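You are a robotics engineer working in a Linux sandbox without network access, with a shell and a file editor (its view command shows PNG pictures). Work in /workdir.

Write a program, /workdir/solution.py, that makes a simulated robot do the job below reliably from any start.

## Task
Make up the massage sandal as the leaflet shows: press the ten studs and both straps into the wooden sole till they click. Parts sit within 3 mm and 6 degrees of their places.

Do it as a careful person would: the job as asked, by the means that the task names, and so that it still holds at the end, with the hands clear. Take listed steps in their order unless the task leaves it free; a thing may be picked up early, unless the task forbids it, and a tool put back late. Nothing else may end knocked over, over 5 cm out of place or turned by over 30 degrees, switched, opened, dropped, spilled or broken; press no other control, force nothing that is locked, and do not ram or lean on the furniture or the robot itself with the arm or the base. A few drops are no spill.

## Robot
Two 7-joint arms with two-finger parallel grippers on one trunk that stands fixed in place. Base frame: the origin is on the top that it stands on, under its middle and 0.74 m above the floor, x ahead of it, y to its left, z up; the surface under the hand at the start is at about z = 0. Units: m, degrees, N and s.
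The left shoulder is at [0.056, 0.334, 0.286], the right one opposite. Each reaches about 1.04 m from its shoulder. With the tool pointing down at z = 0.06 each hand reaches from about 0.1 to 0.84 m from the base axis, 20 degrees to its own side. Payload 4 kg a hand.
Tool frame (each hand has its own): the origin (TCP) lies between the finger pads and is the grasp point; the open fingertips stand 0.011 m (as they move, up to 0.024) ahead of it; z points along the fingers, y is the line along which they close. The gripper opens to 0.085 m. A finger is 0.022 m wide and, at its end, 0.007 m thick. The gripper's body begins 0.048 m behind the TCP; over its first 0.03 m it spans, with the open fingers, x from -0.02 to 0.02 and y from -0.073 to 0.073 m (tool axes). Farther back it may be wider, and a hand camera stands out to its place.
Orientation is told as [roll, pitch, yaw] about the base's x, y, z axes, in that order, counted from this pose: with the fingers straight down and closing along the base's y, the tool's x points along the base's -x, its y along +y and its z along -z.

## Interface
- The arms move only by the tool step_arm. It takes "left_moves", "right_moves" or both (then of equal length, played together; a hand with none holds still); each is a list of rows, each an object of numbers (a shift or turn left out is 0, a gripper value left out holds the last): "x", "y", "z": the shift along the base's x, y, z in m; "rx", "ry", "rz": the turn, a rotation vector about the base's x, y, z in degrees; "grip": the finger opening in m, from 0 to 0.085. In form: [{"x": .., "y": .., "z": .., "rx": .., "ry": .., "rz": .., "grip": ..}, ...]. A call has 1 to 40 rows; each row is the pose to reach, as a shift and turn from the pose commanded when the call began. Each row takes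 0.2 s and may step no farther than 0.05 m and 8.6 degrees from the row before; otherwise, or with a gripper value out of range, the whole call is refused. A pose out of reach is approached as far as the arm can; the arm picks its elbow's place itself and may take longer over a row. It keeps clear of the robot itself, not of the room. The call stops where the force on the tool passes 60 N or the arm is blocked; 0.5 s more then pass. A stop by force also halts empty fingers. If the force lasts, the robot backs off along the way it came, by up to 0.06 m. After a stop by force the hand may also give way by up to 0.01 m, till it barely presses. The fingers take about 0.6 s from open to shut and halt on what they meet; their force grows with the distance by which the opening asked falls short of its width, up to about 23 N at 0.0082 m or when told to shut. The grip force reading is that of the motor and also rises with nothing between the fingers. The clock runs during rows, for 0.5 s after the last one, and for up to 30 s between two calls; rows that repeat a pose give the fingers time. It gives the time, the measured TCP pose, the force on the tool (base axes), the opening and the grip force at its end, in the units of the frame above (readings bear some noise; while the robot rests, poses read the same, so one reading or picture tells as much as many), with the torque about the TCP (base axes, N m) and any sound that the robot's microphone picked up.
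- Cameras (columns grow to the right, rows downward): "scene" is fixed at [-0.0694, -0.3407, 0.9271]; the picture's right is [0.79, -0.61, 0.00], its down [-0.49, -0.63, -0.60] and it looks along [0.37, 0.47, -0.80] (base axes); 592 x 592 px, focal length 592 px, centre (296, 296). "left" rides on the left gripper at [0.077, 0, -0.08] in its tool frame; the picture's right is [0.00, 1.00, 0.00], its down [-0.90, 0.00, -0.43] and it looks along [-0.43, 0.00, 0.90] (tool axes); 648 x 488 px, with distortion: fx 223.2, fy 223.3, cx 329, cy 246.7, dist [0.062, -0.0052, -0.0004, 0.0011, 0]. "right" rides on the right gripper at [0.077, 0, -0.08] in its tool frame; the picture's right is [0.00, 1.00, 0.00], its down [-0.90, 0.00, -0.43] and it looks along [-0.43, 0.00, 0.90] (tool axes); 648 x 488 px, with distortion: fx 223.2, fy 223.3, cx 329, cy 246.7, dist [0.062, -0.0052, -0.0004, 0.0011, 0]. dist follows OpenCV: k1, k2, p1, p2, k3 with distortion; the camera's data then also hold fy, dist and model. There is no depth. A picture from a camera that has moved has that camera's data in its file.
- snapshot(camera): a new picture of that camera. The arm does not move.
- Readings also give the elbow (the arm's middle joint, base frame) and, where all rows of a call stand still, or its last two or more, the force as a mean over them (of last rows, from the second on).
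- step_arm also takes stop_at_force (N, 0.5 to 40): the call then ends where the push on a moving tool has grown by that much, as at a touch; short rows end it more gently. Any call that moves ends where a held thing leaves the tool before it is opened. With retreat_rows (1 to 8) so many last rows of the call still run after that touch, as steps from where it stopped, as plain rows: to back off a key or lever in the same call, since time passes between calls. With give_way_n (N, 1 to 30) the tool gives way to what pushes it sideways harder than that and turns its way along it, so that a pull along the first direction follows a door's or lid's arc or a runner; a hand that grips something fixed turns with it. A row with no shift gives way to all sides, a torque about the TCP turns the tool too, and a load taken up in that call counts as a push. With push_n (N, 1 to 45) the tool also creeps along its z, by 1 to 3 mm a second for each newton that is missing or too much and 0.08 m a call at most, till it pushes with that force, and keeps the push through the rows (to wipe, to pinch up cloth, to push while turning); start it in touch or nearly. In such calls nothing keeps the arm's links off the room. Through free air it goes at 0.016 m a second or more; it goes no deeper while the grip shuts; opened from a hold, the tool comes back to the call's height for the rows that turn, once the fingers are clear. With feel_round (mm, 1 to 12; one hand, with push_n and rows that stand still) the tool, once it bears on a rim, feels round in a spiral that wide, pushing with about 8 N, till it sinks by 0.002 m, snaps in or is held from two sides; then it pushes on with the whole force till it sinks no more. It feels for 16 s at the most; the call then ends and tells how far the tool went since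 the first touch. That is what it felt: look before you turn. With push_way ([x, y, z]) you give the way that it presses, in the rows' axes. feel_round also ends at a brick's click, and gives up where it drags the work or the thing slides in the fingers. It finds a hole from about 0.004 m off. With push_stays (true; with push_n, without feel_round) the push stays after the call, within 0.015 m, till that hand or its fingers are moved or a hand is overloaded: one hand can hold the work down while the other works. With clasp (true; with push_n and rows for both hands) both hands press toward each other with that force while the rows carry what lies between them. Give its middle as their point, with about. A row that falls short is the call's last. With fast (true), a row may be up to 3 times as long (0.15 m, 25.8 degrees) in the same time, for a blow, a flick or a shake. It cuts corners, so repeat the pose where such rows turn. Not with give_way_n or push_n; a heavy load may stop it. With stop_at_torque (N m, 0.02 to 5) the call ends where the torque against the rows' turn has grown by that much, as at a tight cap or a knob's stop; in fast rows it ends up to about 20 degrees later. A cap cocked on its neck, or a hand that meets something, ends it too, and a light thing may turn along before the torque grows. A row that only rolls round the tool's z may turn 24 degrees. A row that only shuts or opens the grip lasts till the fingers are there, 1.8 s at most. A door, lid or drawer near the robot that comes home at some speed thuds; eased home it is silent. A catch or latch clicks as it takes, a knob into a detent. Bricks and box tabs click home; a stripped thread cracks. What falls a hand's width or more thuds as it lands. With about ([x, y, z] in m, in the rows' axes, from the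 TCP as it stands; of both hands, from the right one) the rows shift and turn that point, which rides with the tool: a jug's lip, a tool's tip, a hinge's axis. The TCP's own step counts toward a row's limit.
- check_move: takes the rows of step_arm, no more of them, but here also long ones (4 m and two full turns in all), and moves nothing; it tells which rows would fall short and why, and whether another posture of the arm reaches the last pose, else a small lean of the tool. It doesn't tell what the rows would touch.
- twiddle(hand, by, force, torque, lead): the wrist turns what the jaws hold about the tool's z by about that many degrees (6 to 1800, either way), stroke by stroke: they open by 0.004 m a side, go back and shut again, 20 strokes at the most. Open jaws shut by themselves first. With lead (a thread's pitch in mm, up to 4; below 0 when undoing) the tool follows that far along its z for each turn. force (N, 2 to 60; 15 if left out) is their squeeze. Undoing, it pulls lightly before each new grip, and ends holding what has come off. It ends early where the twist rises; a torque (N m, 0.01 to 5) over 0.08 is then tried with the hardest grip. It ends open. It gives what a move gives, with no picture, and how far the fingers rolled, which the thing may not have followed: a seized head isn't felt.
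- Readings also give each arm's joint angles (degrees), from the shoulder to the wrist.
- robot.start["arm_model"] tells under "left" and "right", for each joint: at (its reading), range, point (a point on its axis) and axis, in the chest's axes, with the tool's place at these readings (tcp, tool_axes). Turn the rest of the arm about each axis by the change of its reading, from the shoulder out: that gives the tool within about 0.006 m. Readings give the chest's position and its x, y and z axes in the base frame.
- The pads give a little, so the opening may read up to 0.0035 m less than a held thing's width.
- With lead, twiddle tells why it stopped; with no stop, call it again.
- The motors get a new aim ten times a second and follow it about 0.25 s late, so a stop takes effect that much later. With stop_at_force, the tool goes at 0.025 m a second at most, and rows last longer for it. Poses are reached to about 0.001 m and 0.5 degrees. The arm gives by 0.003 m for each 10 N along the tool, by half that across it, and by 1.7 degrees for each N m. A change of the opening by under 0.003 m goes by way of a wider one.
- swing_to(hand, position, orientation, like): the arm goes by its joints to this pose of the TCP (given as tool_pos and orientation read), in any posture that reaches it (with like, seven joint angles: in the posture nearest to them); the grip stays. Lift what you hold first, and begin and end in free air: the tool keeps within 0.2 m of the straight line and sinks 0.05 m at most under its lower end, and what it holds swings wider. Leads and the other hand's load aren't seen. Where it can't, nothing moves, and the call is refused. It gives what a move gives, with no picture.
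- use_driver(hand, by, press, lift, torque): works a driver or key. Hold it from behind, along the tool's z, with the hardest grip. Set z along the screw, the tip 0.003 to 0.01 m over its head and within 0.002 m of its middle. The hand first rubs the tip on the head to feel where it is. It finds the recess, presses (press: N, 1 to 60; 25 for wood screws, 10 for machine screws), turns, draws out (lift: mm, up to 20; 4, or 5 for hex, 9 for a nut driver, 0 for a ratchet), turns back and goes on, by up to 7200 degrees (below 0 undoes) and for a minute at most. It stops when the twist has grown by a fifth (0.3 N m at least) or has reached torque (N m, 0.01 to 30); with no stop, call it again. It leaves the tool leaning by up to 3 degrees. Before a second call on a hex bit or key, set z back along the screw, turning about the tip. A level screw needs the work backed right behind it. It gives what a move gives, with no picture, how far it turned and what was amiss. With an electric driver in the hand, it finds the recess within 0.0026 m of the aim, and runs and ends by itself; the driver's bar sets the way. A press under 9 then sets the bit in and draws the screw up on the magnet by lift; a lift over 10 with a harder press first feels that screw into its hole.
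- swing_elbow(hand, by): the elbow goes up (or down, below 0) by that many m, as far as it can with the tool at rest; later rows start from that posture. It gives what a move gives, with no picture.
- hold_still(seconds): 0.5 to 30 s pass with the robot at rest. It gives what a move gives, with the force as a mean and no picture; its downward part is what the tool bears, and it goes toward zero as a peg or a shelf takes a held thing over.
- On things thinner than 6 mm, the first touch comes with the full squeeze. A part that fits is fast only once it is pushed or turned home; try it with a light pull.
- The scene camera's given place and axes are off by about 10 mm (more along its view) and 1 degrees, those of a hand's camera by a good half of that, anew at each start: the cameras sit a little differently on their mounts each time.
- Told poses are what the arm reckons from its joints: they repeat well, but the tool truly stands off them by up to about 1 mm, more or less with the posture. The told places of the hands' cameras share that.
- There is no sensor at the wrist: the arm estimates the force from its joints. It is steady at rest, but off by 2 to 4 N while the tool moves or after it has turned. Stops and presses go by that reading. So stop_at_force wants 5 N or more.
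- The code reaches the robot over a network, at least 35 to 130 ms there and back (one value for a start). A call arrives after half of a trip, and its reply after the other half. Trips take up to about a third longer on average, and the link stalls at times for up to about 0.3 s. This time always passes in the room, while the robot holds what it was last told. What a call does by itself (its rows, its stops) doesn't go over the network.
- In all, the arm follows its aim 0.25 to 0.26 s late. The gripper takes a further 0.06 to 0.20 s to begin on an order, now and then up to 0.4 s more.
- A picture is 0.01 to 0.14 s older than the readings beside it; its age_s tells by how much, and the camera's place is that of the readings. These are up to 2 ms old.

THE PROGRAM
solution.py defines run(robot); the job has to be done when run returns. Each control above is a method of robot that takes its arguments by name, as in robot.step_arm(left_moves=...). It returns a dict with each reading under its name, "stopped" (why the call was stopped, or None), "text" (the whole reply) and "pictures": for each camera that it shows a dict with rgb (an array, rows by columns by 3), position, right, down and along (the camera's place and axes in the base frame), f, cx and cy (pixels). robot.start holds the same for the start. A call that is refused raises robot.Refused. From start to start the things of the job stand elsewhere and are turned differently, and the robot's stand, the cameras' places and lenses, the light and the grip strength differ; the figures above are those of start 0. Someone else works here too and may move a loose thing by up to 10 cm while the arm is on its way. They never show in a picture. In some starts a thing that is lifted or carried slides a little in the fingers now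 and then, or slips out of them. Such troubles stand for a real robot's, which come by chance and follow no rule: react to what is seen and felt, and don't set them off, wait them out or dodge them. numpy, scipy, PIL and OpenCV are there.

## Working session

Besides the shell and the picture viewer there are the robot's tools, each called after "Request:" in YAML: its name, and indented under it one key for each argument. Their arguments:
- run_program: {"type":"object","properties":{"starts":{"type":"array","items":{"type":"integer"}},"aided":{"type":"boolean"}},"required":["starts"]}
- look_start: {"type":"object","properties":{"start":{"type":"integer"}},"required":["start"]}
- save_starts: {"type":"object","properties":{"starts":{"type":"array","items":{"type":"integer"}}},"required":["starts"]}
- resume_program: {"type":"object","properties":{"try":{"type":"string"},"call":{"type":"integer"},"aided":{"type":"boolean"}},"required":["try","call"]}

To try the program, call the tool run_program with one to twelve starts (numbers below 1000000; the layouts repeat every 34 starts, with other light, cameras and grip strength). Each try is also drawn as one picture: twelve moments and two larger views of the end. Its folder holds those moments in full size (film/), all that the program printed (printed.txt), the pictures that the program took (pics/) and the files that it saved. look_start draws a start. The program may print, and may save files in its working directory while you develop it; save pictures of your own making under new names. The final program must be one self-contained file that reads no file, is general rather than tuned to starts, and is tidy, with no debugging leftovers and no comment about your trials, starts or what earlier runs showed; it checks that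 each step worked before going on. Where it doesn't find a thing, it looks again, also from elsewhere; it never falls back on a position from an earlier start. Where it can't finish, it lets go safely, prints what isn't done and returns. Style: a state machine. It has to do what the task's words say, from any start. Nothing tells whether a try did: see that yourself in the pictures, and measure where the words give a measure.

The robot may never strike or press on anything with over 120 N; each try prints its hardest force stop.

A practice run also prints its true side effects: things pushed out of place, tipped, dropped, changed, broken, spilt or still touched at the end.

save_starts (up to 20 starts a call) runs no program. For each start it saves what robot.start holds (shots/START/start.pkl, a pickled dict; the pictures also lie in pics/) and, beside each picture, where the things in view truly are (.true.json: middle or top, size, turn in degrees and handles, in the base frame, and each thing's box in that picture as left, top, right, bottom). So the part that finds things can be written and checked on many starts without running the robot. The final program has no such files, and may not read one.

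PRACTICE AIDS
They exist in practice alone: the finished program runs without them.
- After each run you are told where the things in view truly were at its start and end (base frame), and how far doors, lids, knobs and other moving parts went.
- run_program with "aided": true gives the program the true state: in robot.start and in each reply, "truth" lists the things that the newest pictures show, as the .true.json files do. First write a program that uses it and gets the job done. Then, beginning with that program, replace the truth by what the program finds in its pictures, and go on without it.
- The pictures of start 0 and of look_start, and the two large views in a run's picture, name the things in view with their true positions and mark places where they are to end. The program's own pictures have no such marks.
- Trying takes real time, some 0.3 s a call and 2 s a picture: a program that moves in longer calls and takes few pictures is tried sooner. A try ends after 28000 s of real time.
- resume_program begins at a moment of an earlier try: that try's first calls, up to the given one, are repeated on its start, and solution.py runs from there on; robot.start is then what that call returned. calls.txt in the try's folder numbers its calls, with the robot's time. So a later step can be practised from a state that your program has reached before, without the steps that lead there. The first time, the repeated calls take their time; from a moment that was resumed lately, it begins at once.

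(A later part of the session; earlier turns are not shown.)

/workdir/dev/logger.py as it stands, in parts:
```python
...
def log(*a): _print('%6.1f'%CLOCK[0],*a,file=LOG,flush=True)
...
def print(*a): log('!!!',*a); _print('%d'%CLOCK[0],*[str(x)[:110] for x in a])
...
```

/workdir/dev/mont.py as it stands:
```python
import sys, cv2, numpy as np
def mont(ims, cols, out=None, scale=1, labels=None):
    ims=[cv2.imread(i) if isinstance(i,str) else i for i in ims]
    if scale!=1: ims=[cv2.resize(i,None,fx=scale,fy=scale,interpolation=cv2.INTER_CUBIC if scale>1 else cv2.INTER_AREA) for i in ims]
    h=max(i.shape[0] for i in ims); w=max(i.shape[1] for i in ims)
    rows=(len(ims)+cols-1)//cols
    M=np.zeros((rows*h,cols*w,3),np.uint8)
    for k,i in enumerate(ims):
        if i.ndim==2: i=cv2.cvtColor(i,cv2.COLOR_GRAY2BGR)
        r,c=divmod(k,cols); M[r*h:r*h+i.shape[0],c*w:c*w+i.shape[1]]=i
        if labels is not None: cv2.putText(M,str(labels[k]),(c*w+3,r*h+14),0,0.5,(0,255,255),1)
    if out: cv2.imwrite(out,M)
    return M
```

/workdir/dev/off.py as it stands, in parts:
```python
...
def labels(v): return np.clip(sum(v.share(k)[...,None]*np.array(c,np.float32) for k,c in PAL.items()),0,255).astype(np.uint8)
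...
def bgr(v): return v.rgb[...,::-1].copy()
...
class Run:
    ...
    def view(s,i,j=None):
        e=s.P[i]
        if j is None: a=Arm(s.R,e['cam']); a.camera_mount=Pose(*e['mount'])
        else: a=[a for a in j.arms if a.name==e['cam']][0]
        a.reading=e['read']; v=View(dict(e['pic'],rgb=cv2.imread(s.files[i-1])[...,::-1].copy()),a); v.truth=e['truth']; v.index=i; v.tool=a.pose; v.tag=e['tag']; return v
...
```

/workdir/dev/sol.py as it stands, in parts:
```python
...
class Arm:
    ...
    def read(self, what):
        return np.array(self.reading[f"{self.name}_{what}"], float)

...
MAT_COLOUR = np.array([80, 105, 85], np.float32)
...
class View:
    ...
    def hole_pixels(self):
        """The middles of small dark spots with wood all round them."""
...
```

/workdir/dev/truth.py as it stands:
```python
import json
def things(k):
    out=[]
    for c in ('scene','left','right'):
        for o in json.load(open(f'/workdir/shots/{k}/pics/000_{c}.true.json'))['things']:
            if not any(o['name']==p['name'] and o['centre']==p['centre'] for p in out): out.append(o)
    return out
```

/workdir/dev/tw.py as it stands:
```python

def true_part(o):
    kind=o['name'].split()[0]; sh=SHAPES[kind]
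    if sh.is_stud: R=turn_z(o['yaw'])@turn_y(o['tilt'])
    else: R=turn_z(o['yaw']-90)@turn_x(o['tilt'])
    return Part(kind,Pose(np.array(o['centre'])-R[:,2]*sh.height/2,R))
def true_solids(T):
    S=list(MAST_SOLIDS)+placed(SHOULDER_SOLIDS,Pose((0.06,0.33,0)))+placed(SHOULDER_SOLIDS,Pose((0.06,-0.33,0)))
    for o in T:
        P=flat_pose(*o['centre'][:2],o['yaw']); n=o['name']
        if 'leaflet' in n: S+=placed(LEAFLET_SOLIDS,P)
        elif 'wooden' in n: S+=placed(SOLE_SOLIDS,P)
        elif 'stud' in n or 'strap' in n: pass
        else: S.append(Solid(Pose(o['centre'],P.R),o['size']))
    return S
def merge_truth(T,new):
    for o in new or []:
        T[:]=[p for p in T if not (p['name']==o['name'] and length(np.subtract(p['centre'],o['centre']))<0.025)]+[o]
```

```bash
cd /workdir; cat dev/off.py dev/lg.sh; dev/lg.sh 039_start135 0 120 200; ls runs/039_start135 runs/039_start135/pics | head -40
```

```text
import sys,glob,pickle,time,os
sys.path.insert(0,'/workdir/dev')
exec(compile(''.join(open(f).read() for f in sorted(glob.glob('/workdir/src/*.py'))),'/workdir/dev/sol.py','exec'))
open('/workdir/dev/sol.py','w').write(''.join(open(f).read() for f in sorted(glob.glob('/workdir/src/*.py'))))
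exec(open('/workdir/dev/tw.py').read())
from mont import mont
from truth import things
np.set_printoptions(precision=2,suppress=True,linewidth=170)
def r1(x): return np.round(np.asarray(x,float),1).tolist()
DATA=sorted(glob.glob('/workdir/runs/00[89]_*'),key=lambda d:int(d.split('start')[1]))
def load(d,want=lambda i,e:True):
    L=pickle.load(open(d+'/log.pkl','rb'))
    class R: start=L[0]['read']
    arms={n:Arm(R,n) for n in ('left','right')}; V=[]; T=[]; merge_truth(T,R.start.get('truth'))
    for i,e in enumerate(L):
        if 'pic' not in e or 'read' not in e: continue
        a=arms[e['cam']]; a.reading=e['read']; a.camera_mount=Pose(*e['mount']); merge_truth(T,e['truth'])
        if want(i,e):
            v=View(e['pic'],a); v.tag=e['tag']; v.truth=e['truth']; v.index=i; v.tool=a.pose; v.call=e['call']; V.append(v)
    for a in arms.values(): a.aim=a.parking
    return arms,V,T
PAL=dict(red=(0,0,255),blue=(255,80,0),yellow=(0,255,255),black=(255,0,255),brown=(0,110,255),mat=(0,70,0),wood=(90,120,120),white=(200,200,200))
def labels(v): return np.clip(sum(v.share(k)[...,None]*np.array(c,np.float32) for k,c in PAL.items()),0,255).astype(np.uint8)
def crop(im,uv,r,s):
    return cv2.warpAffine(im,np.array([[s,0,(r-uv[0])*s],[0,s,(r-uv[1])*s]],float),(int(2*r*s),int(2*r*s)),flags=cv2.INTER_LINEAR)
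def draw(im,v,part,uv,r,s,col=(255,255,255)):
    m=np.zeros(im.shape[:2],np.uint8)
    for h in part.shape.hulls: cv2.fillConvexPoly(m,cv2.convexHull(np.round((v.project(part.pose.apply(h))-uv+r)*s).astype(np.int32)),1)
    cv2.drawContours(im,cv2.findContours(m,cv2.RETR_LIST,cv2.CHAIN_APPROX_NONE)[0],-1,col,1); return im
def tparts(T): return [true_part(o) for o in T if 'stud' in o['name'] or 'strap' in o['name']]
def target(v,T):
    _,k,x,y=v.tag.split(); return min([p for p in tparts(T) if p.kind==k],key=lambda p:length(p.middle[:2]-[float(x),float(y)]))
def bgr(v): return v.rgb[...,::-1].copy()
def recal(arms,V):
    out={}
    for a in arms.values():
        a.camera_mount=Pose(); S=[sight_sole(v) for v in V if v.arm is a and v.tag=='cal']
        if None in S: print('missed sighting')
        S=[s for s in S if s]
        if S: out[a.name]=calibrate_camera(a,S)
    return out
def fill(v,hulls):
    m=np.zeros(v.rgb.shape[:2],np.uint8)
    for h in hulls: cv2.fillConvexPoly(m,cv2.convexHull(np.round(v.project(h)).astype(np.int32)),1)
    return m
def best_sole(V):
    S=[s for s in map(sight_sole,V) if s]; return min(S,key=lambda s:length(s.view.camera.p-s.sole.p)).sole
def true_scene(k):
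    class R: start=pickle.load(open(f'/workdir/shots/{k}/start.pkl','rb'))
    arms=[Arm(R,'left'),Arm(R,'right')]
    for a in arms: a.aim=a.parking
    T=things(k); sc=Scene(arms)
    o=[o for o in T if 'wooden' in o['name']][0]; sc.sole=flat_pose(*o['centre'][:2],o['yaw'])
    sh=([o['centre'] for o in T if 'shoe' in o['name']]+[(0.478,-0.33)])[0]; sc.tall=true_solids([o for o in T if 'leaf' in o['name']])+placed([block((-135,135),(-70,70),(0,15)),block((-130,130),(-53,53),(0,165),50)],flat_pose(*sh[:2],0)); sc.boards=[BOARD.placed(flat_pose(*o['centre'][:2],o['yaw'])) for o in T if 'board' in o['name']]
    sc.mat=((BENCH[:,1]>sh[1]-0.084)&(BENCH[:,1]<sh[1]+1.1)&(BENCH[:,0]>0.008)&(BENCH[:,0]<sh[0]+0.26)).reshape(BENCH_SHAPE); sc.loose=[]; sc.tall+=beyond_mat(sc.mat)
    for o in T:
        if 'stud' in o['name'] and o['tilt']>20: o=dict(o,yaw=o['yaw']-90)
        if 'stud' in o['name'] or 'strap' in o['name']: sc.loose.append(true_part(o))
    return sc
def lean(p): return round(angle_between(p.R[:,2],-UP))
def pdesc(pl): return pl and '%s c%.1f w%d/%d a%d lean %d>%d %s'%(pl.arm.name[0],pl.cost,pl.grasp.width*1000,pl.grasp.opening*1000,lean(pl.grasp.tool),lean(pl.pick),lean(pl.place),'IN' if pl.inserts else np.round(pl.place.p[:2],2))
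exec(open('/workdir/dev/restore.py').read())
class Run:
    def __init__(s,name):
        s.d='/workdir/runs/'+name; s.P,s.M=pickle.load(open(s.d+'/log.pkl','rb'))
        class R: start=s.P[0]['read']
        s.R=R; s.files=sorted((f for f in glob.glob(s.d+'/pics/*.png') if '/000_' not in f),key=lambda f:int(os.path.basename(f).split('_')[0])); s.files=s.files[-(len(s.P)-1):] if os.path.exists(s.d+'/film.png') else s.files
    def job(s,m): s.j=restore(s.R,s.M[m]); return s.j
    def view(s,i,j=None):
        e=s.P[i]
        if j is None: a=Arm(s.R,e['cam']); a.camera_mount=Pose(*e['mount'])
        else: a=[a for a in j.arms if a.name==e['cam']][0]
        a.reading=e['read']; v=View(dict(e['pic'],rgb=cv2.imread(s.files[i-1])[...,::-1].copy()),a); v.truth=e['truth']; v.index=i; v.tool=a.pose; v.tag=e['tag']; return v
def wire(im,v,solid,col=(0,0,255)):
    c=solid.corners
    for i in range(8):
        for b in (1,2,4):
            if not i&b:
                P=np.linspace(c[i],c[i|b],30); P=P[v.camera.local(P)[:,2]>0.02]
                if len(P)>1: cv2.polylines(im,[np.round(v.project(P)).astype(np.int32)],False,col,1)
    return im
#!/bin/bash
# lg.sh run t0 t1 [width]
awk -v a=$2 -v b=$3 '$1+0>=a && $1+0<=b' /workdir/runs/$1/log.txt | sed -e "s/'hardest press[^']*',\? \?//; s/'stops so far[^']*',\? \?//; s/  */ /g; s/; the commanded.*//" | cut -c1-${4:-210}
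 0.0 == get_ready m0 None
 1.4 #1 l 4 [438.5, 406.1, 350.0] err [-0.2, -0.1, 0.5] 0.1 F [-1.3, -1.1, 0.3] gap 85.2 j3 57 
 2.7 #2 r 4 [376.8, 14.6, 350.0] err [-0.4, 0.3, 0.6] 0.0 F [-0.2, -3.1, 0.6] gap 85.2 j3 0 
 21.3 == survey m1 None
 25.6 #5 l 18 [170.0, 640.0, 320.0] err [-0.6, -0.1, -0.2] 0.2 F [1.1, -0.8, 1.0] gap 85.2 j3 15 
 25.6 pic 1 left survey 
 29.7 #7 l 16 [420.0, 500.0, 320.0] err [-0.5, -0.1, -0.1] 0.5 F [0.5, -2.8, 0.3] gap 85.2 j3 -14 
 29.7 pic 2 left survey 
 35.0 #9 l 22 [200.0, 90.0, 320.0] err [-0.8, -0.2, 0.0] 0.3 F [2.6, -2.8, 2.6] gap 85.2 j3 -40 
 35.0 pic 3 left survey 
 39.3 #11 l 17 [400.0, 240.0, 320.0] err [-0.4, 0.3, -0.6] 0.4 F [-0.3, -4.4, 2.0] gap 85.2 j3 -23 
 39.3 pic 4 left survey 
 44.5 #13 l 22 [460.0, 560.0, 320.0] err [-0.3, 0.2, 0.0] 0.4 F [1.4, -3.5, 1.6] gap 85.2 j3 -32 
 44.5 pic 5 left survey 
 47.4 #15 l 10 [280.0, 600.0, 320.0] err [-1.0, -0.3, 0.4] 0.2 F [1.7, -3.2, 2.3] gap 85.2 j3 -17 
 47.4 pic 6 left survey 
 49.9 #17 l 8 [189.9, 729.6, 320.0] err [-0.4, -0.7, 0.2] 0.3 F [0.9, -4.5, 2.9] gap 85.2 j3 -7 
 55.7 #18 r 26 [300.0, -400.0, 320.0] err [-0.4, -0.0, 0.1] 0.1 F [-1.7, -2.9, 1.5] gap 85.2 j3 -14 
 55.7 pic 7 right survey 
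 60.1 #20 r 18 [420.0, -200.0, 320.0] err [-0.4, 0.4, 0.1] 0.4 F [-2.0, -2.7, 1.2] gap 85.2 j3 -39 
 60.1 pic 8 right survey 
 62.8 #22 r 8 [400.0, 20.0, 320.0] err [0.1, 0.2, -0.3] 0.4 F [-0.7, -6.5, 0.1] gap 85.2 j3 -39 
 62.8 pic 9 right survey 
 64.2 #24 elbow raised [57.4, -45.0, -10.7] None
 67.4 #25 r 13 [200.0, -100.0, 320.0] err [-0.4, -0.4, 0.2] 0.5 F [-0.4, -3.1, 1.5] gap 85.2 j3 -47 
 67.4 pic 10 right survey 
 71.0 #27 r 14 [210.0, 70.0, 320.0] err [-0.1, -0.2, -0.3] 0.2 F [0.6, -1.6, -0.2] gap 85.2 j3 -62 
 71.0 pic 11 right survey 
 73.4 #29 elbow raised [45.0, -14.0, -3.3] None
 76.3 #30 r 11 [460.0, -200.0, 320.0] err [-0.4, -0.5, -0.1] 0.1 F [-0.2, -2.4, 1.0] gap 85.2 j3 -11 
 76.3 pic 12 right survey 
 76.3 == calibrate m2 None
 76.3 sole 12 None
 76.3 sole 11 ([323.7, 182.4], -96.3, 14, 0)
 82.7 #32 r 13 [323.7, 182.4, 200.0] err [-0.9, -0.1, 0.1] 0.5 F [0.8, 0.5, 1.6] gap 85.2 j3 -24 
 82.7 pic 13 right calibrate 
 82.7 sole 13 ([322.8, 181.1], -96.5, 14, 0)
 86.6 #34 r 15 [323.7, 182.4, 130.0] err [-0.5, 0.2, 0.2] 0.4 F [-0.1, -3.3, 0.7] gap 85.2 j3 0 
 86.6 pic 14 right calibrate 
 86.6 sole 14 ([322.8, 182.2], -96.7, 14, 0)
 90.5 #36 r 15 [323.7, 182.4, 130.0] err [-0.6, 0.2, 1.1] 0.4 F [1.7, -4.7, 1.0] gap 85.2 j3 24 
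 90.5 pic 15 right calibrate 
 90.5 sole 15 ([321.8, 182.3], -96.5, 14, 0)
 90.5 route r [323.7, 182.4, 130.0] -> [323.7, 182.4, 120.0] [[324.0, 182.0, 160.0]] cpu 0.1
 96.8 #38 r 26 [323.7, 182.4, 120.0] err [-0.0, -0.2, 0.5] 0.3 F [-0.9, -2.0, -0.6] gap 85.2 j3 -21 
 96.8 pic 16 right calibrate 
 96.8 sole 16 ([324.6, 182.0], -96.5, 13, 0)
 96.8 calibrated right True [-2.6, 0.3, 9.6]
 96.8 route r [323.7, 182.4, 120.0] -> [189.9, -729.2, 320.0] [[324.0, 182.0, 170.0]] cpu 0.1
 104.7 #40 r 34 [189.9, -729.2, 320.0] err [-0.2, -0.3, 0.2] 0.3 F [-1.3, -3.5, -0.2] gap 85.2 j3 31 
 105.5 #41 r 1 [189.9, -729.2, 320.0] err [-0.4, -0.3, 0.1] 0.2 F [-0.2, -2.7, -0.4] gap 85.2 j3 31 
 110.9 #42 l 24 [324.6, 182.0, 200.0] err [-0.8, -0.1, 0.0] 0.6 F [0.4, 0.3, 1.5] gap 85.2 j3 -61 
 110.9 pic 17 left calibrate 
 110.9 sole 17 ([323.2, 180.4], -96.4, 13, 0)
 112.4 #44 elbow raised [38.5, 58.7, -5.8] None
 116.0 #45 l 15 [324.6, 182.0, 130.0] err [0.6, -0.5, -0.3] 0.5 F [0.7, -3.2, 2.2] gap 85.2 j3 -24 
 116.0 pic 18 left calibrate 
 116.0 sole 18 ([325.1, 184.2], -96.5, 12, 0)
 119.9 #47 l 15 [324.6, 182.0, 130.0] err [0.4, -0.3, 0.1] 0.2 F [0.3, -2.9, 1.8] gap 85.2 j3 0 
 119.9 pic 19 left calibrate 
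 119.9 sole 19 None
 119.9 route l [324.6, 182.0, 130.0] -> [324.6, 182.0, 120.0] [[325.0, 182.0, 160.0]] cpu 0.1
runs/039_start135:
calls.txt
film
film.png
log.pkl
log.txt
pics
printed.txt
solution.py

runs/039_start135/pics:
000_left.json
000_left.png
000_right.json
000_right.png
000_scene.json
000_scene.png
008_left.json
008_left.png
011_left.json
011_left.png
014_left.json
014_left.png
016_left.json
016_left.png
019_left.json
019_left.png
021_left.json
021_left.png
026_right.json
026_right.png
028_right.json
028_right.png
031_right.json
031_right.png
034_right.json
034_right.png
037_right.json
037_right.png
041_right.json
```

```bash
cd /workdir; grep -E " sole |calibrated" runs/039_start135/log.txt | head -40; cat > /tmp/a.py <<'E'
exec(open('/workdir/dev/off.py').read())
R=Run('039_start135')
ims=[]
for i in (17,18,19,20):
    v=R.view(i); im=bgr(v)
    for p in v.hole_pixels(): cv2.circle(im,tuple(np.int32(p)),8,(0,0,255),1)
    ims+= [im,labels(v)]
cv2.imwrite('v/a.png',np.vstack([np.hstack(ims[:4]),np.hstack(ims[4:])])[::1])
E
python /tmp/a.py
```

```text
  76.3    sole 12 None
  76.3    sole 11 ([323.7, 182.4], -96.3, 14, 0)
  82.7    sole 13 ([322.8, 181.1], -96.5, 14, 0)
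  86.6    sole 14 ([322.8, 182.2], -96.7, 14, 0)
  90.5    sole 15 ([321.8, 182.3], -96.5, 14, 0)
  96.8    sole 16 ([324.6, 182.0], -96.5, 13, 0)
  96.8    calibrated right True [-2.6, 0.3, 9.6]
 110.9    sole 17 ([323.2, 180.4], -96.4, 13, 0)
 116.0    sole 18 ([325.1, 184.2], -96.5, 12, 0)
 119.9    sole 19 None
 126.4    sole 20 None
 131.5    sole 21 None
 135.4    sole 22 None
 139.3    sole 23 None
 145.8    sole 24 None
 148.7    sole 25 ([323.3, 180.5], -96.4, 10, 0)
 152.6    sole 26 None
 156.5    sole 27 None
 163.0    sole 28 None
 163.0 !!! CALIBRATE: the left camera could not be calibrated on the sole
 219.8    sole 40 None
 219.8    sole 39 ([321.5, 182.7], -96.3, 14, 0)
 233.0    sole 41 ([323.4, 180.5], -96.4, 13, 0)
 237.0    sole 42 None
 240.9    sole 43 ([321.6, 185.7], -96.5, 12, 0)
 247.5    sole 44 None
 250.4    sole 45 ([323.0, 180.6], -96.4, 13, 0)
 254.3    sole 46 ([325.1, 184.3], -96.5, 12, 0)
 258.2    sole 47 None
 264.8    sole 48 None
 267.7    sole 49 ([323.1, 180.6], -96.4, 13, 0)
 271.6    sole 50 None
 275.6    sole 51 None
 282.2    sole 52 None
 282.2 !!! CALIBRATE: the left camera could not be calibrated on the sole
 342.8    sole 64 None
 342.8    sole 63 ([322.2, 183.5], -96.4, 14, 0)
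 355.7    sole 65 ([323.2, 180.6], -96.4, 11, 0)
 359.7    sole 66 ([324.8, 184.0], -96.5, 8, 0)
 363.6    sole 67 None
```

View /workdir/v/a.png

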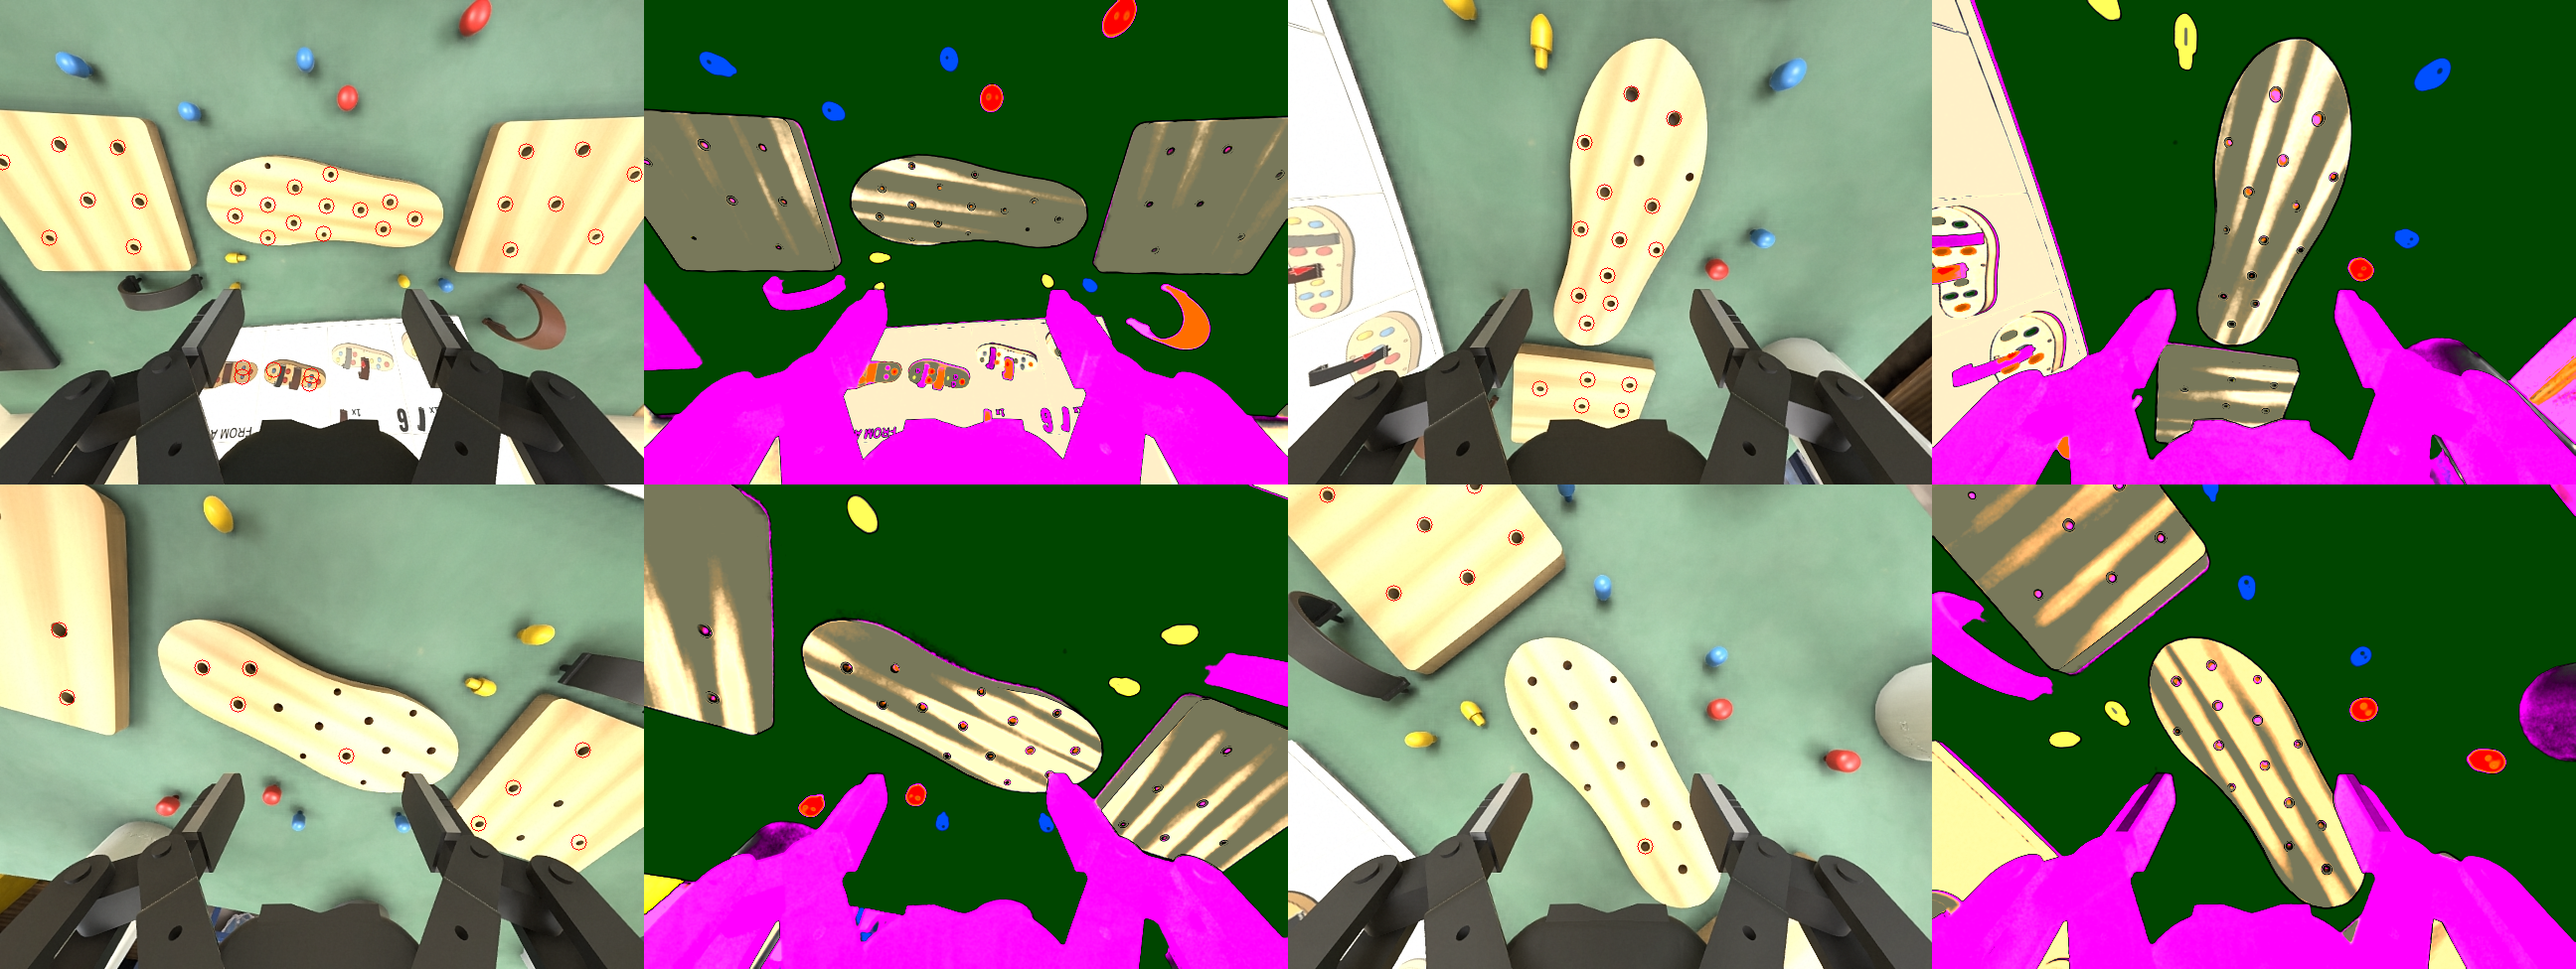

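```bash
cd /workdir; cat > /tmp/a.py <<'E'
exec(open('/workdir/dev/off.py').read())
R=Run('039_start135')
for i,pts in ((19,[(300,225),(330,228),(380,250),(420,262),(210,170),(290,255),(70,100),(100,100),(400,100)]),(20,[(260,175),(310,240),(335,270),(370,340),(400,390),(20,300),(500,100)]),(18,[(50,100),(60,180),(130,340),(30,280)])):
    v=R.view(i); 
    image = cv2.GaussianBlur(v.rgb.astype(np.float32), (0, 0), 0.7)
    sample = cv2.blur(image, (5, 5))[::3, ::3].reshape(-1, 3)
    r, g, b = sample.T
    green = (g * g > 1.33 * r * b) & (g > 1.02 * np.maximum(r, b)) & (g > 50)
    med=np.median(sample[green],axis=0); print(i,med)
    logs=np.log((image*MAT_COLOUR/med+8)/113)
    for x,y in pts:
        l=logs[y,x]; red,blue=l[0]-l[1],l[2]-l[1]
        print((x,y),image[y,x].round(),'red %.2f blue %.2f purple %.2f cool %.2f light %.2f'%(red,blue,red+blue,blue-red,l.max()),v.percents['wood'][y,x],v.percents['white'][y,x])
E
python /tmp/a.py; cat src/f_find.py; cat dev/t_wood.py dev/par.sh
```

```text
19 [144.98 179.54 147.39]
(300, 225) [255. 255. 216.] red -0.06 blue -0.17 purple -0.22 cool -0.11 light 0.33 8 100
(330, 228) [255. 254. 185.] red -0.05 blue -0.31 purple -0.36 cool -0.26 light 0.32 100 0
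(380, 250) [255. 254. 203.] red -0.05 blue -0.22 purple -0.28 cool -0.17 light 0.33 87 50
(420, 262) [255. 255. 228.] red -0.06 blue -0.12 purple -0.18 cool -0.06 light 0.33 0 100
(210, 170) [255. 235. 173.] red 0.02 blue -0.30 purple -0.28 cool -0.32 light 0.27 100 0
(290, 255) [255. 255. 217.] red -0.05 blue -0.17 purple -0.22 cool -0.11 light 0.33 7 100
(70, 100) [255. 255. 196.] red -0.06 blue -0.26 purple -0.32 cool -0.21 light 0.33 100 0
(100, 100) [255. 237. 171.] red 0.01 blue -0.32 purple -0.30 cool -0.33 light 0.27 100 0
(400, 100) [145. 181. 147.] red -0.26 blue -0.20 purple -0.46 cool 0.06 light 0.01 0 0
20 [154.93 191.75 158.33]
(260, 175) [255. 255. 231.] red -0.06 blue -0.11 purple -0.17 cool -0.05 light 0.27 0 83
(310, 240) [254. 255. 222.] red -0.06 blue -0.15 purple -0.20 cool -0.09 light 0.27 0 83
(335, 270) [255. 255. 206.] red -0.06 blue -0.22 purple -0.28 cool -0.17 light 0.27 38 46
(370, 340) [255. 255. 207.] red -0.06 blue -0.22 purple -0.27 cool -0.16 light 0.27 30 52
(400, 390) [140. 116.  73.] red 0.12 blue -0.41 purple -0.29 cool -0.53 light -0.34 100 0
(20, 300) [255. 255. 255.] red -0.05 blue -0.02 purple -0.07 cool 0.04 light 0.27 0 83
(500, 100) [151. 186. 153.] red -0.25 blue -0.20 purple -0.45 cool 0.05 light -0.03 0 0
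18 [139.5  173.04 142.16]
(50, 100) [255. 255. 255.] red -0.05 blue -0.01 purple -0.07 cool 0.04 light 0.36 0 100
(60, 180) [255. 255. 255.] red -0.05 blue -0.01 purple -0.07 cool 0.04 light 0.36 0 100
(130, 340) [242. 219. 182.] red 0.04 blue -0.19 purple -0.14 cool -0.23 light 0.26 7 81
(30, 280) [228. 206. 166.] red 0.04 blue -0.22 purple -0.17 cool -0.26 light 0.20 31 34


# ------------------------------------------------------------------------------------ finding the large things

CELL = 4 * MM
BENCH_XS, BENCH_YS = np.arange(0, 0.8, CELL), np.arange(-0.56, 0.84, CELL)
BENCH, BENCH_SHAPE = grid(BENCH_XS, BENCH_YS), (len(BENCH_XS), len(BENCH_YS))
PLATE_HEIGHT, SHOE_HEIGHT, LEAFLET_HEIGHT = 15 * MM, 162 * MM, 270 * MM


def tally(views, colours, points, counts=View.shows):
    """For each point: in how many of the views it has each of the colours, and in how many it is seen at all."""
    sums, count = np.zeros((len(colours), len(points))), np.zeros(len(points))
    for view in views:
        (rows, columns), shown = view.cells(points), counts(view, points)
        sums += [view.share(colour)[rows, columns] * shown for colour in colours]
        count += shown
    return sums, count


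def bench_map(views, colour, z, obstacles):
    """The tally for one colour over the whole bench at one height."""
    sums, count = tally(views, [colour], at_height(BENCH, z), lambda view, points: view.shows(points, obstacles))
    return sums.reshape(BENCH_SHAPE), count.reshape(BENCH_SHAPE)


def look_up(chart, points):
    """A bench map's values under the points."""
    return ndimage.map_coordinates(chart, ((points[:, :2] - BENCH[0]) / CELL).T, order=1, output=float)


def bench_rectangles(mask):
    """Rectangles round the broad patches of a bench map, each as middle, size and yaw."""
    disc = cv2.getStructuringElement(cv2.MORPH_ELLIPSE, (13, 13))
    labels, count = ndimage.label(cv2.morphologyEx(mask.astype(np.uint8), cv2.MORPH_OPEN, disc))
    return [cv2.minAreaRect(BENCH[labels.ravel() == label + 1].astype(np.float32)) for label in range(count)]


def fit_outline(chart, corners, guess):
    """Slides and turns an outline (counter-clockwise corners) till a bench map's patch ends at it.

    Gives the contrast across the outline and its pose."""
    probes = list(product(zip(corners, corners[1:]), np.linspace(0.08, 0.92, 12), (-1.5, -0.5, 0.5, 1.5)))
    edges = np.array([a + along * (b - a) for (a, b), along, _ in probes])
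    inward = np.array([inset * (b - a)[::-1] * [-1, 1] / length(b - a) for (a, b), _, inset in probes])
    signs, pose = np.sign([inset for _, _, inset in probes]), guess
    for step in np.geomspace(20, 0.6, 16) * MM:
        points = at_height(edges + inward * max(step, 3 * MM), 0)
        steps = grid(*[[0, -1, 1]] * 3) * [step, step, np.degrees(step / length(corners).max())]
        tries = [pose @ flat_pose(*change) for change in steps]
        contrasts = [2 * (look_up(chart, trial.apply(points)) * signs).mean() for trial in tries]
        pose = tries[np.argmax(contrasts)]
    return max(contrasts), pose


def find_boards(views, obstacles):
    wood, count = bench_map(views, "lit wood", BOARD_TOP, obstacles)
    share, boards = wood / (count + 0.1), []
    corners = np.array([(-1, -1), (1, -1), (1, 1), (-1, 1), (-1, -1)]) * BOARD.half[:2]
    for middle, size, yaw in bench_rectangles(ndimage.binary_closing(share > 0.55, iterations=2)):
        contrast, pose = max((fit_outline(share, corners, flat_pose(*middle, yaw + turn)) for turn in (0, 90)),
                             key=lambda fit: fit[0])
        if contrast > 0.5 and min(size) > 1.2 * BOARD.half[1]:
            boards.append(BOARD.placed(pose))
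    return boards


def beyond_mat(mat):
    """The wall behind the mat, and room for the low things that are kept on the bench to its left."""
    far, left = BENCH[mat.ravel()].max(0) / MM + 5
    return [block((far, far + 300), (-1200, 1400), (0, 1200)), block((-100, far), (left, 1400), (0, 45)),
            block((-100, far), (left + 150, 1400), (0, 120))]


def find_leaflet(views, covered):
    """The leaflet's solids, if a white face of its width rises from the near edge of a covered patch."""
    half_width, half_depth = LEAFLET_FOOT.half[:2] - [0, 5 * MM]
    corners = np.array([(-1, 0), (-1, -1), (1, -1), (1, 0)]) * [half_width, half_depth]
    face = LEAFLET_FACE.pose.apply(grid(np.linspace(-0.9, 0.9, 12), np.linspace(-0.95, 0, 8), [1]) * LEAFLET_FACE.half)
    for (middle, size, yaw), quarter in product(bench_rectangles(covered), range(4)):
        across, deep = np.roll(size, quarter)
        guess = flat_pose(*middle, yaw + 90 * quarter) @ Pose((0, half_depth - deep / 2, 0))
        if across > 1.5 * half_width and guess.R[:, 1] @ guess.p > 0:
            contrast, pose = fit_outline(covered.astype(float), corners, guess)
            white, count = tally(views, ["white"], pose.apply(face))
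            if contrast > 0.4 and white.sum() > 0.3 * count.sum():
                return placed(LEAFLET_SOLIDS, pose)
    return []


def find_clutter(covered, height):
    """Whatever else covers much of the mat is given the room of a shoe on its stand: a plate with a tall body on it."""
    solids = []
    for middle, size, yaw in bench_rectangles(covered):
        body = np.array(size) - 24 * MM * (np.array(size) == min(size))
        solids += [Solid(flat_pose(*middle, yaw, PLATE_HEIGHT / 2), (*np.add(size, 10 * MM), PLATE_HEIGHT)),
                   Solid(flat_pose(*middle, yaw, height / 2), (*body, height), min(body.min() / 2, 50 * MM))]
    return solids


# ------------------------------------------------------------------------------------ finding the parts

# A fit's freedoms are numbered: first the shifts along x, y and z, then the turns about them.
SHIFTING, SLIDING, LEVEL, FREE = [0, 1], [0, 1, 5], [0, 1, 2, 5], [0, 1, 2, 3, 4, 5]
FLOORS = np.array([0, BOARD_TOP - PEG_LENGTH, BOARD_TOP, SOLE_TOP])


class Patch:
    """What a view shows of one colour round a point, redrawn square to the line of sight."""
    SIZE, FINE = 64, 4

    def __init__(self, view, kind, point, scene, others):
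        eye = view.camera.p
        self.frame, self.range = Pose(eye, facing(point - eye)), length(point - eye)
        self.cell = (0.9 if SHAPES[kind].is_stud else 2.4) * MM
        steps = (np.arange(self.SIZE) - (self.SIZE - 1) / 2) * self.cell
        points = self.frame.apply(at_height(grid(steps, steps)[:, ::-1], self.range))
        self.usable = scene.in_plain_sight(view, points, others).reshape(self.SIZE, -1).astype(np.float32)
        seen = ndimage.map_coordinates(view.share(kind), view.project(points).T[::-1], order=1)
        self.seen = seen.reshape(self.SIZE, -1) * self.usable

    def draw(self, part):
        """The part's silhouette, as far as it would be seen."""
        canvas, pose = np.zeros((self.SIZE * self.FINE,) * 2, np.float32), self.frame.inverse() @ part.pose
        for hull in part.shape.hulls:
            points = pose.apply(hull)
            pixels = (points[:, :2] / points[:, 2:] * self.range / self.cell + self.SIZE / 2) * self.FINE - 0.5
            cv2.fillConvexPoly(canvas, cv2.convexHull(np.rint(pixels * 16).astype(np.int32)), 1.0, shift=4)
        return cv2.resize(cv2.erode(canvas, None), (self.SIZE,) * 2, interpolation=cv2.INTER_AREA) * self.usable

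    def misses(self, part, blur=1.0):
        return cv2.GaussianBlur(self.draw(part) - self.seen, (0, 0), blur).ravel()

    def offset(self, part):
        """The shift across the line of sight that lays the part best on what is seen."""
        reach = self.SIZE // 5
        overlap = cv2.matchTemplate(np.pad(self.seen - 0.5 * self.usable, reach), self.draw(part), cv2.TM_CCORR)
        return (np.array(cv2.minMaxLoc(overlap)[3]) - reach) * self.cell

    def overlap(self, part):
        """The area that the part shares with what is seen, and the area of both together close round it."""
        drawn = self.draw(part)
        near = self.seen * cv2.dilate(drawn, np.ones((9, 9)))
        return np.array([np.minimum(drawn, near).sum(), np.maximum(drawn, near).sum()])


def likeness(part, patches):
    shared, together = sum(patch.overlap(part) for patch in patches)
    return shared / (together + 10)


def mismatch(part, patches):
    return sum(np.square(patch.misses(part)).sum() for patch in patches)


def refine_part(part, patches, freedoms, blurs=(3, 2, 2, 1, 1, 1)):
    """Moves the part in the given freedoms till its silhouettes fit."""
    units = np.diag([patches[0].cell / 2] * 3 + [4 if part.shape.is_stud else 2] * 3)[freedoms]

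    def moved(change):
        return Part(part.kind, part.pose.turned(change[3:], part.middle).shifted(change[:3]))

    def misses(change):
        trial = moved(change)
        return np.concatenate([patch.misses(trial, blur) for patch in patches])

    for blur in blurs:
        slopes = np.array([misses(unit) - misses(-unit) for unit in units], float) / 2
        normal = slopes @ slopes.T
        damping = (0.002 * normal.trace() + 1e-6) * np.eye(len(units))
        part = moved(np.clip(np.linalg.solve(normal + damping, -slopes @ misses(np.zeros(6))), -5, 5) @ units)
    return part


def fit_part(kind, point, patches):
    """The part near the point, in whichever way of resting fits the patches best."""
    def doubt(part):
        return mismatch(part, patches) * (1 + ramp(-part.floor, 2 * MM, 6 * MM))

    shape, across = SHAPES[kind], np.vstack([patch.frame.R.T[:2] for patch in patches])
    finalists = []
    for rest in shape.rests + ([] if shape.is_stud else [turn_x(propped_tilt(shape))]):
        guesses = []
        for yaw in [0] if shape.is_stud and abs(rest[2, 2]) > 0.9 else range(0, 360, 20):
            turn = turn_z(yaw) @ rest
            part = Part(kind, Pose(point - turn[:, 2] * shape.height / 2, turn))
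            shift = np.linalg.lstsq(across, np.concatenate([patch.offset(part) for patch in patches]), rcond=0.1)[0]
            guesses.append(Part(kind, part.pose.shifted(shift)))
        finalists += [refine_part(part, patches, LEVEL) for part in sorted(guesses, key=doubt)[:2]]
    resting = min(finalists, key=lambda part: doubt(part) * (1 if part.tilt < 1 else 1.15))
    leaning = refine_part(resting, patches, FREE)
    if doubt(leaning) < 0.6 * doubt(resting):
        return Part(kind, Pose(leaning.pose.p, facing(leaning.pose.R[:, 2]))) if shape.is_stud else leaning
    rise = min(FLOORS - resting.floor, key=abs)
    if rise > -2.5 * MM and (rise < 2.5 * MM or resting.floor < 0):
        return refine_part(Part(kind, resting.pose.shifted(UP * rise)), patches, SLIDING, (1, 1))
    return resting


class Scene:
    """What is known to stand and lie on the bench."""

    def __init__(self, arms):
        self.arms, self.sole, self.loose, self.fitted = arms, None, [], set()
        self.fixed = MAST_SOLIDS + [s for arm in arms for s in placed(SHOULDER_SOLIDS, Pose(arm.shoulder * [1, 1, 0]))]
        self.tall, self.boards, self.leaflet = self.fixed + UNSEEN_THINGS, [], []
        self.bare = self.mat = self.covered = np.zeros(BENCH_SHAPE, bool)
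        self.times_propped = Counter()

    def map_mat(self, views):
        """Adds to what is known of the mat's outline, and gives the cells within it that were not seen bare."""
        green, count = bench_map(views, "mat", 0, self.obstacles())
        self.bare = self.bare | ndimage.binary_opening(green > 0.7, iterations=5)
        if not self.bare.any():
            raise Setback("the mat is not in sight")
        cells = self.bare.astype(np.uint8)
        whole = cv2.fillConvexPoly(cells, cv2.convexHull(cv2.findNonZero(cells)), 1)
        self.mat = ndimage.binary_erosion(whole, iterations=2)
        return self.mat & (green < 0.5) & ((count > 1) | self.covered)

    def map_large_things(self, views):
        latest = next(filter(None, (sight_sole(view, self.sole) for view in reversed(views))), None)
        if latest is None:
            raise Setback("the sole is not in sight")
        self.sole, self.tall, self.boards = latest.sole, list(self.fixed), []
        self.boards = find_boards(views, self.obstacles())
        self.covered = self.map_mat(views)
        self.leaflet = find_leaflet(views, self.covered) or self.leaflet
        self.tall += self.leaflet
        unexplained = self.map_mat(views) & (self.obstacles().distance(at_height(BENCH, 0)).reshape(BENCH_SHAPE) > 0)
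        self.tall += find_clutter(unexplained, SHOE_HEIGHT if self.leaflet else LEAFLET_HEIGHT) + beyond_mat(self.mat)

    def obstacles(self, parts=(), arm=None):
        """The large things and the given parts; for an arm, the other one in its parking place as well."""
        solids = self.tall + self.boards + [s for part in parts for s in part.solids]
        solids += placed(SOLE_SOLIDS, self.sole) if self.sole else []
        return Obstacles(solids + [s for other in self.arms if arm and other is not arm for s in other.parked_solids])

    def seated(self, step):
        return Part(LEAFLET_STEPS[step][0], seat_of(step, self.sole))

    def step_of(self, part):
        """The step in whose holes the part stands, or None."""
        for step in range(len(LEAFLET_STEPS)):
            seat = self.seated(step)
            if seat.kind == part.kind and length((seat.middle - part.middle) * [1, 1, 0.6]) < 6 * MM:
                return step
        return None

    def is_covered(self, step):
        """Whether a strap spans the step's part."""
        top = self.seated(step).pose.apply([[0, 0, self.seated(step).shape.height + 3 * MM]])
        return self.obstacles(self.parts()).hide(top[0] + UP * 0.06, top)[0]

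    def parts(self, but=None):
        return [part for part in self.loose if part is not but] + [self.seated(step) for step in self.fitted]

    def in_plain_sight(self, view, points, parts=()):
        """Which points the view shows against the mat or wood, where nothing else has a part's colour."""
        eye = view.camera.p
        behind = eye + (points - eye) * (eye[2] / np.maximum(eye[2] - points[:, 2], MM))[:, None]
        return (view.shows(points, self.obstacles(parts)) & (look_up(self.mat, behind) > 0.5)
                & ~Obstacles([solid.grown(4 * MM) for solid in self.tall]).hide(eye, behind))

    def patches(self, views, kind, point, parts=()):
        patches = [Patch(view, kind, point, self, parts) for view in views]
        return [patch for patch in patches if patch.usable.mean() > 0.2]

    def likely_spots(self, views):
        """For each kind, the points above the mat at which most views show its colour, best first."""
        levels = np.arange(8, 82, 8) * MM
        votes = np.zeros((len(SHAPES), len(levels), len(BENCH)), np.float32)
        for level, z in enumerate(levels):
            points = at_height(BENCH, z)
            cells = np.flatnonzero(tally(views, list(SHAPES), points)[0].max(0) > 1)
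            if len(cells):
                sums, count = tally(views, list(SHAPES), points[cells], self.in_plain_sight)
                votes[:, level, cells] = ramp(sums / (count + 1), 0.35, 0.75) * (sums > 1)
        spots = {}
        for (kind, shape), kind_votes in zip(SHAPES.items(), votes):
            heap = ndimage.gaussian_filter(kind_votes.sum(0).reshape(BENCH_SHAPE), 1.2 if shape.is_stud else 8)
            peaks = np.flatnonzero((heap == ndimage.maximum_filter(heap, 5)) & (heap > 0.04))
            spots[kind] = []
            for peak in peaks[np.argsort(-heap.flat[peaks])][:PART_COUNTS[kind] + 2]:
                weights = kind_votes * (length(BENCH - BENCH[peak]) < (14 if shape.is_stud else 65) * MM)
                spots[kind].append(np.r_[weights.sum(0) @ BENCH, weights.sum(1) @ levels] / (weights.sum() + 1e-9))
        return spots

    def troubles_near(self, part):
        return sum(length(pose.p - part.middle) < 50 * MM for arm in self.arms for pose in arm.failures)

    def candidates(self, views):
        """The part that fits best at each likely spot, scored by its likeness and by how much of it is seen."""
        for kind, spots in self.likely_spots(views).items():
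            for spot in spots:
                near = sorted((view for view in views if view.shows(spot, Obstacles(self.tall))[0]),
                              key=lambda view: length(view.camera.p - spot))[:4]
                patches = self.patches(near, kind, spot)
                if len(patches) > 1:
                    part = fit_part(kind, spot, patches)
                    shown = sum(self.in_plain_sight(view, part.outline).mean() for view in near)
                    score = likeness(part, patches) * ramp(shown, -1, 2.5)
                    if score > 0.35:
                        yield score - 0.15 * self.troubles_near(part), part

    def find_parts(self, views):
        """The best candidates of each kind; of two studs or two straps in one place, only the better one."""
        parts = []
        for _, part in sorted(self.candidates(views), key=lambda pair: -pair[0]):
            taken = any(length(part.middle - other.middle) < 0.45 * part.shape.height
                        for other in parts if other.shape.is_stud == part.shape.is_stud)
            if not taken and sum(other.kind == part.kind for other in parts) < PART_COUNTS[part.kind]:
                parts.append(part)
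        return parts
exec(open('/workdir/dev/off.py').read())
for name in ('027_start115','026_start109','024_start57','026_start111','027_start117','027_start119')[int(sys.argv[1])::2]:
    R=Run(name); j=R.job(4); sc=j.scene; out={}
    for k in range(1,len(R.P)):
        e=R.P[k]
        if e['tag'] in ('calibrate','carry','confirm','survey') and k<75:
            v=R.view(k,j); s=sight_sole(v,sc.sole)
            P=sc.sole.apply(at_height(grid(np.arange(-0.11,0.11,0.004),np.arange(-0.025,0.025,0.004)),SOLE_TOP)); P=P[v.shows(P)&(cKDTree(sc.sole.apply(at_height(HOLES,SOLE_TOP))).query(P)[0]>0.018)]
            if len(P)>20: c=tuple(v.cells(P)); out.setdefault(e['cam'],[]).append((np.percentile(v.percents['wood'][c],25),np.percentile(v.rgb[c][:,0],75),len(s.holes) if s else 0))
    for c,o in out.items(): o=np.array(o); print(name,c,'wood25 min %d mean %.0f'%(o[:,0].min(),o[:,0].mean()),'R75 max',o[:,1].max(),'holes',o[:,2].sum(),'none',(o[:,2]==0).sum())
#!/bin/bash
export OMP_NUM_THREADS=1 OPENBLAS_NUM_THREADS=1; f=$1; shift; python $f 0 "$@" > /tmp/o0 2>&1 & python $f 1 "$@" >/tmp/o1 2>&1; wait; cat /tmp/o0 /tmp/o1
```

```bash
cd /workdir; grep -n '"wood"\|lit wood' src/*; cat > /tmp/a.py <<'E'
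import glob,cv2,numpy as np,os
out=[]
for d in sorted(glob.glob('/workdir/runs/0[23]*_start*')):
    for cam in ('left','right'):
        fs=sorted(glob.glob(d+f'/pics/*_{cam}.png'))[1:14]
        if len(fs)<8: continue
        ms=[]
        for f in fs:
            im=cv2.imread(f)[::4,::4,::-1].reshape(-1,3).astype(float); r,g,b=im.T
            green = (g * g > 1.33 * r * b) & (g > 1.02 * np.maximum(r, b)) & (g > 50)
            ms.append(np.median(im[green],0))
        ms=np.array(ms); out.append((ms[:,1].max(),ms[:,1].min(),os.path.basename(d),cam,ms[ms[:,1].argmax()]))
out.sort(key=lambda o:o[0])
for o in out[:8]+out[-14:]: print(o)
print(len(out))
E
python /tmp/a.py; grep -n -i "board\|leaflet" runs/039_start135/log.txt | head
```

```text
src/e_view.py:35:        "wood": wood,
src/e_view.py:36:        "lit wood": wood * ramp(light, 0, 0.25),
src/e_view.py:115:            wood, blue, yellow = (self.percents[colour][window] for colour in ("wood", "blue", "yellow"))
src/f_find.py:57:    wood, count = bench_map(views, "lit wood", BOARD_TOP, obstacles)
(np.float64(83.0), np.float64(73.0), '034_start138', 'right', array([74., 83., 60.]))
(np.float64(92.0), np.float64(71.0), '020_start3', 'right', array([75., 92., 72.]))
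(np.float64(96.0), np.float64(87.0), '027_start119', 'left', array([85., 96., 72.]))
(np.float64(96.0), np.float64(80.0), '033_start119', 'left', array([85., 96., 73.]))
(np.float64(97.0), np.float64(84.0), '022_start43', 'right', array([85., 97., 73.]))
(np.float64(97.0), np.float64(85.0), '027_start114', 'left', array([82., 97., 76.]))
(np.float64(97.0), np.float64(82.0), '032_start119', 'left', array([86., 97., 74.]))
(np.float64(97.0), np.float64(80.0), '034_start140', 'right', array([85., 97., 73.]))
(np.float64(139.0), np.float64(112.0), '026_start110', 'left', array([116., 139., 108.]))
(np.float64(139.0), np.float64(108.0), '039_start141', 'left', array([115., 139., 109.]))
(np.float64(140.0), np.float64(112.0), '026_start109', 'left', array([123., 140., 105.]))
(np.float64(140.0), np.float64(125.0), '027_start117', 'left', array([110., 140., 113.]))
(np.float64(141.0), np.float64(114.0), '034_start153', 'left', array([115., 141., 116.]))
(np.float64(143.0), np.float64(115.0), '022_start41', 'left', array([119., 143., 115.]))
(np.float64(143.0), np.float64(112.0), '034_start149', 'left', array([117., 143., 113.]))
(np.float64(146.0), np.float64(114.0), '027_start115', 'right', array([130., 146., 113.]))
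(np.float64(146.0), np.float64(117.0), '034_start152', 'left', array([116., 146., 121.]))
(np.float64(149.0), np.float64(119.0), '024_start61', 'left', array([130., 149., 116.]))
(np.float64(159.0), np.float64(134.0), '020_start29', 'left', array([123., 159., 127.]))
(np.float64(162.0), np.float64(121.0), '026_start108', 'left', array([137., 162., 130.]))
(np.float64(164.0), np.float64(131.0), '034_start152', 'right', array([134., 164., 133.]))
(np.float64(196.0), np.float64(172.0), '039_start135', 'left', array([159., 196., 162.]))
174
```

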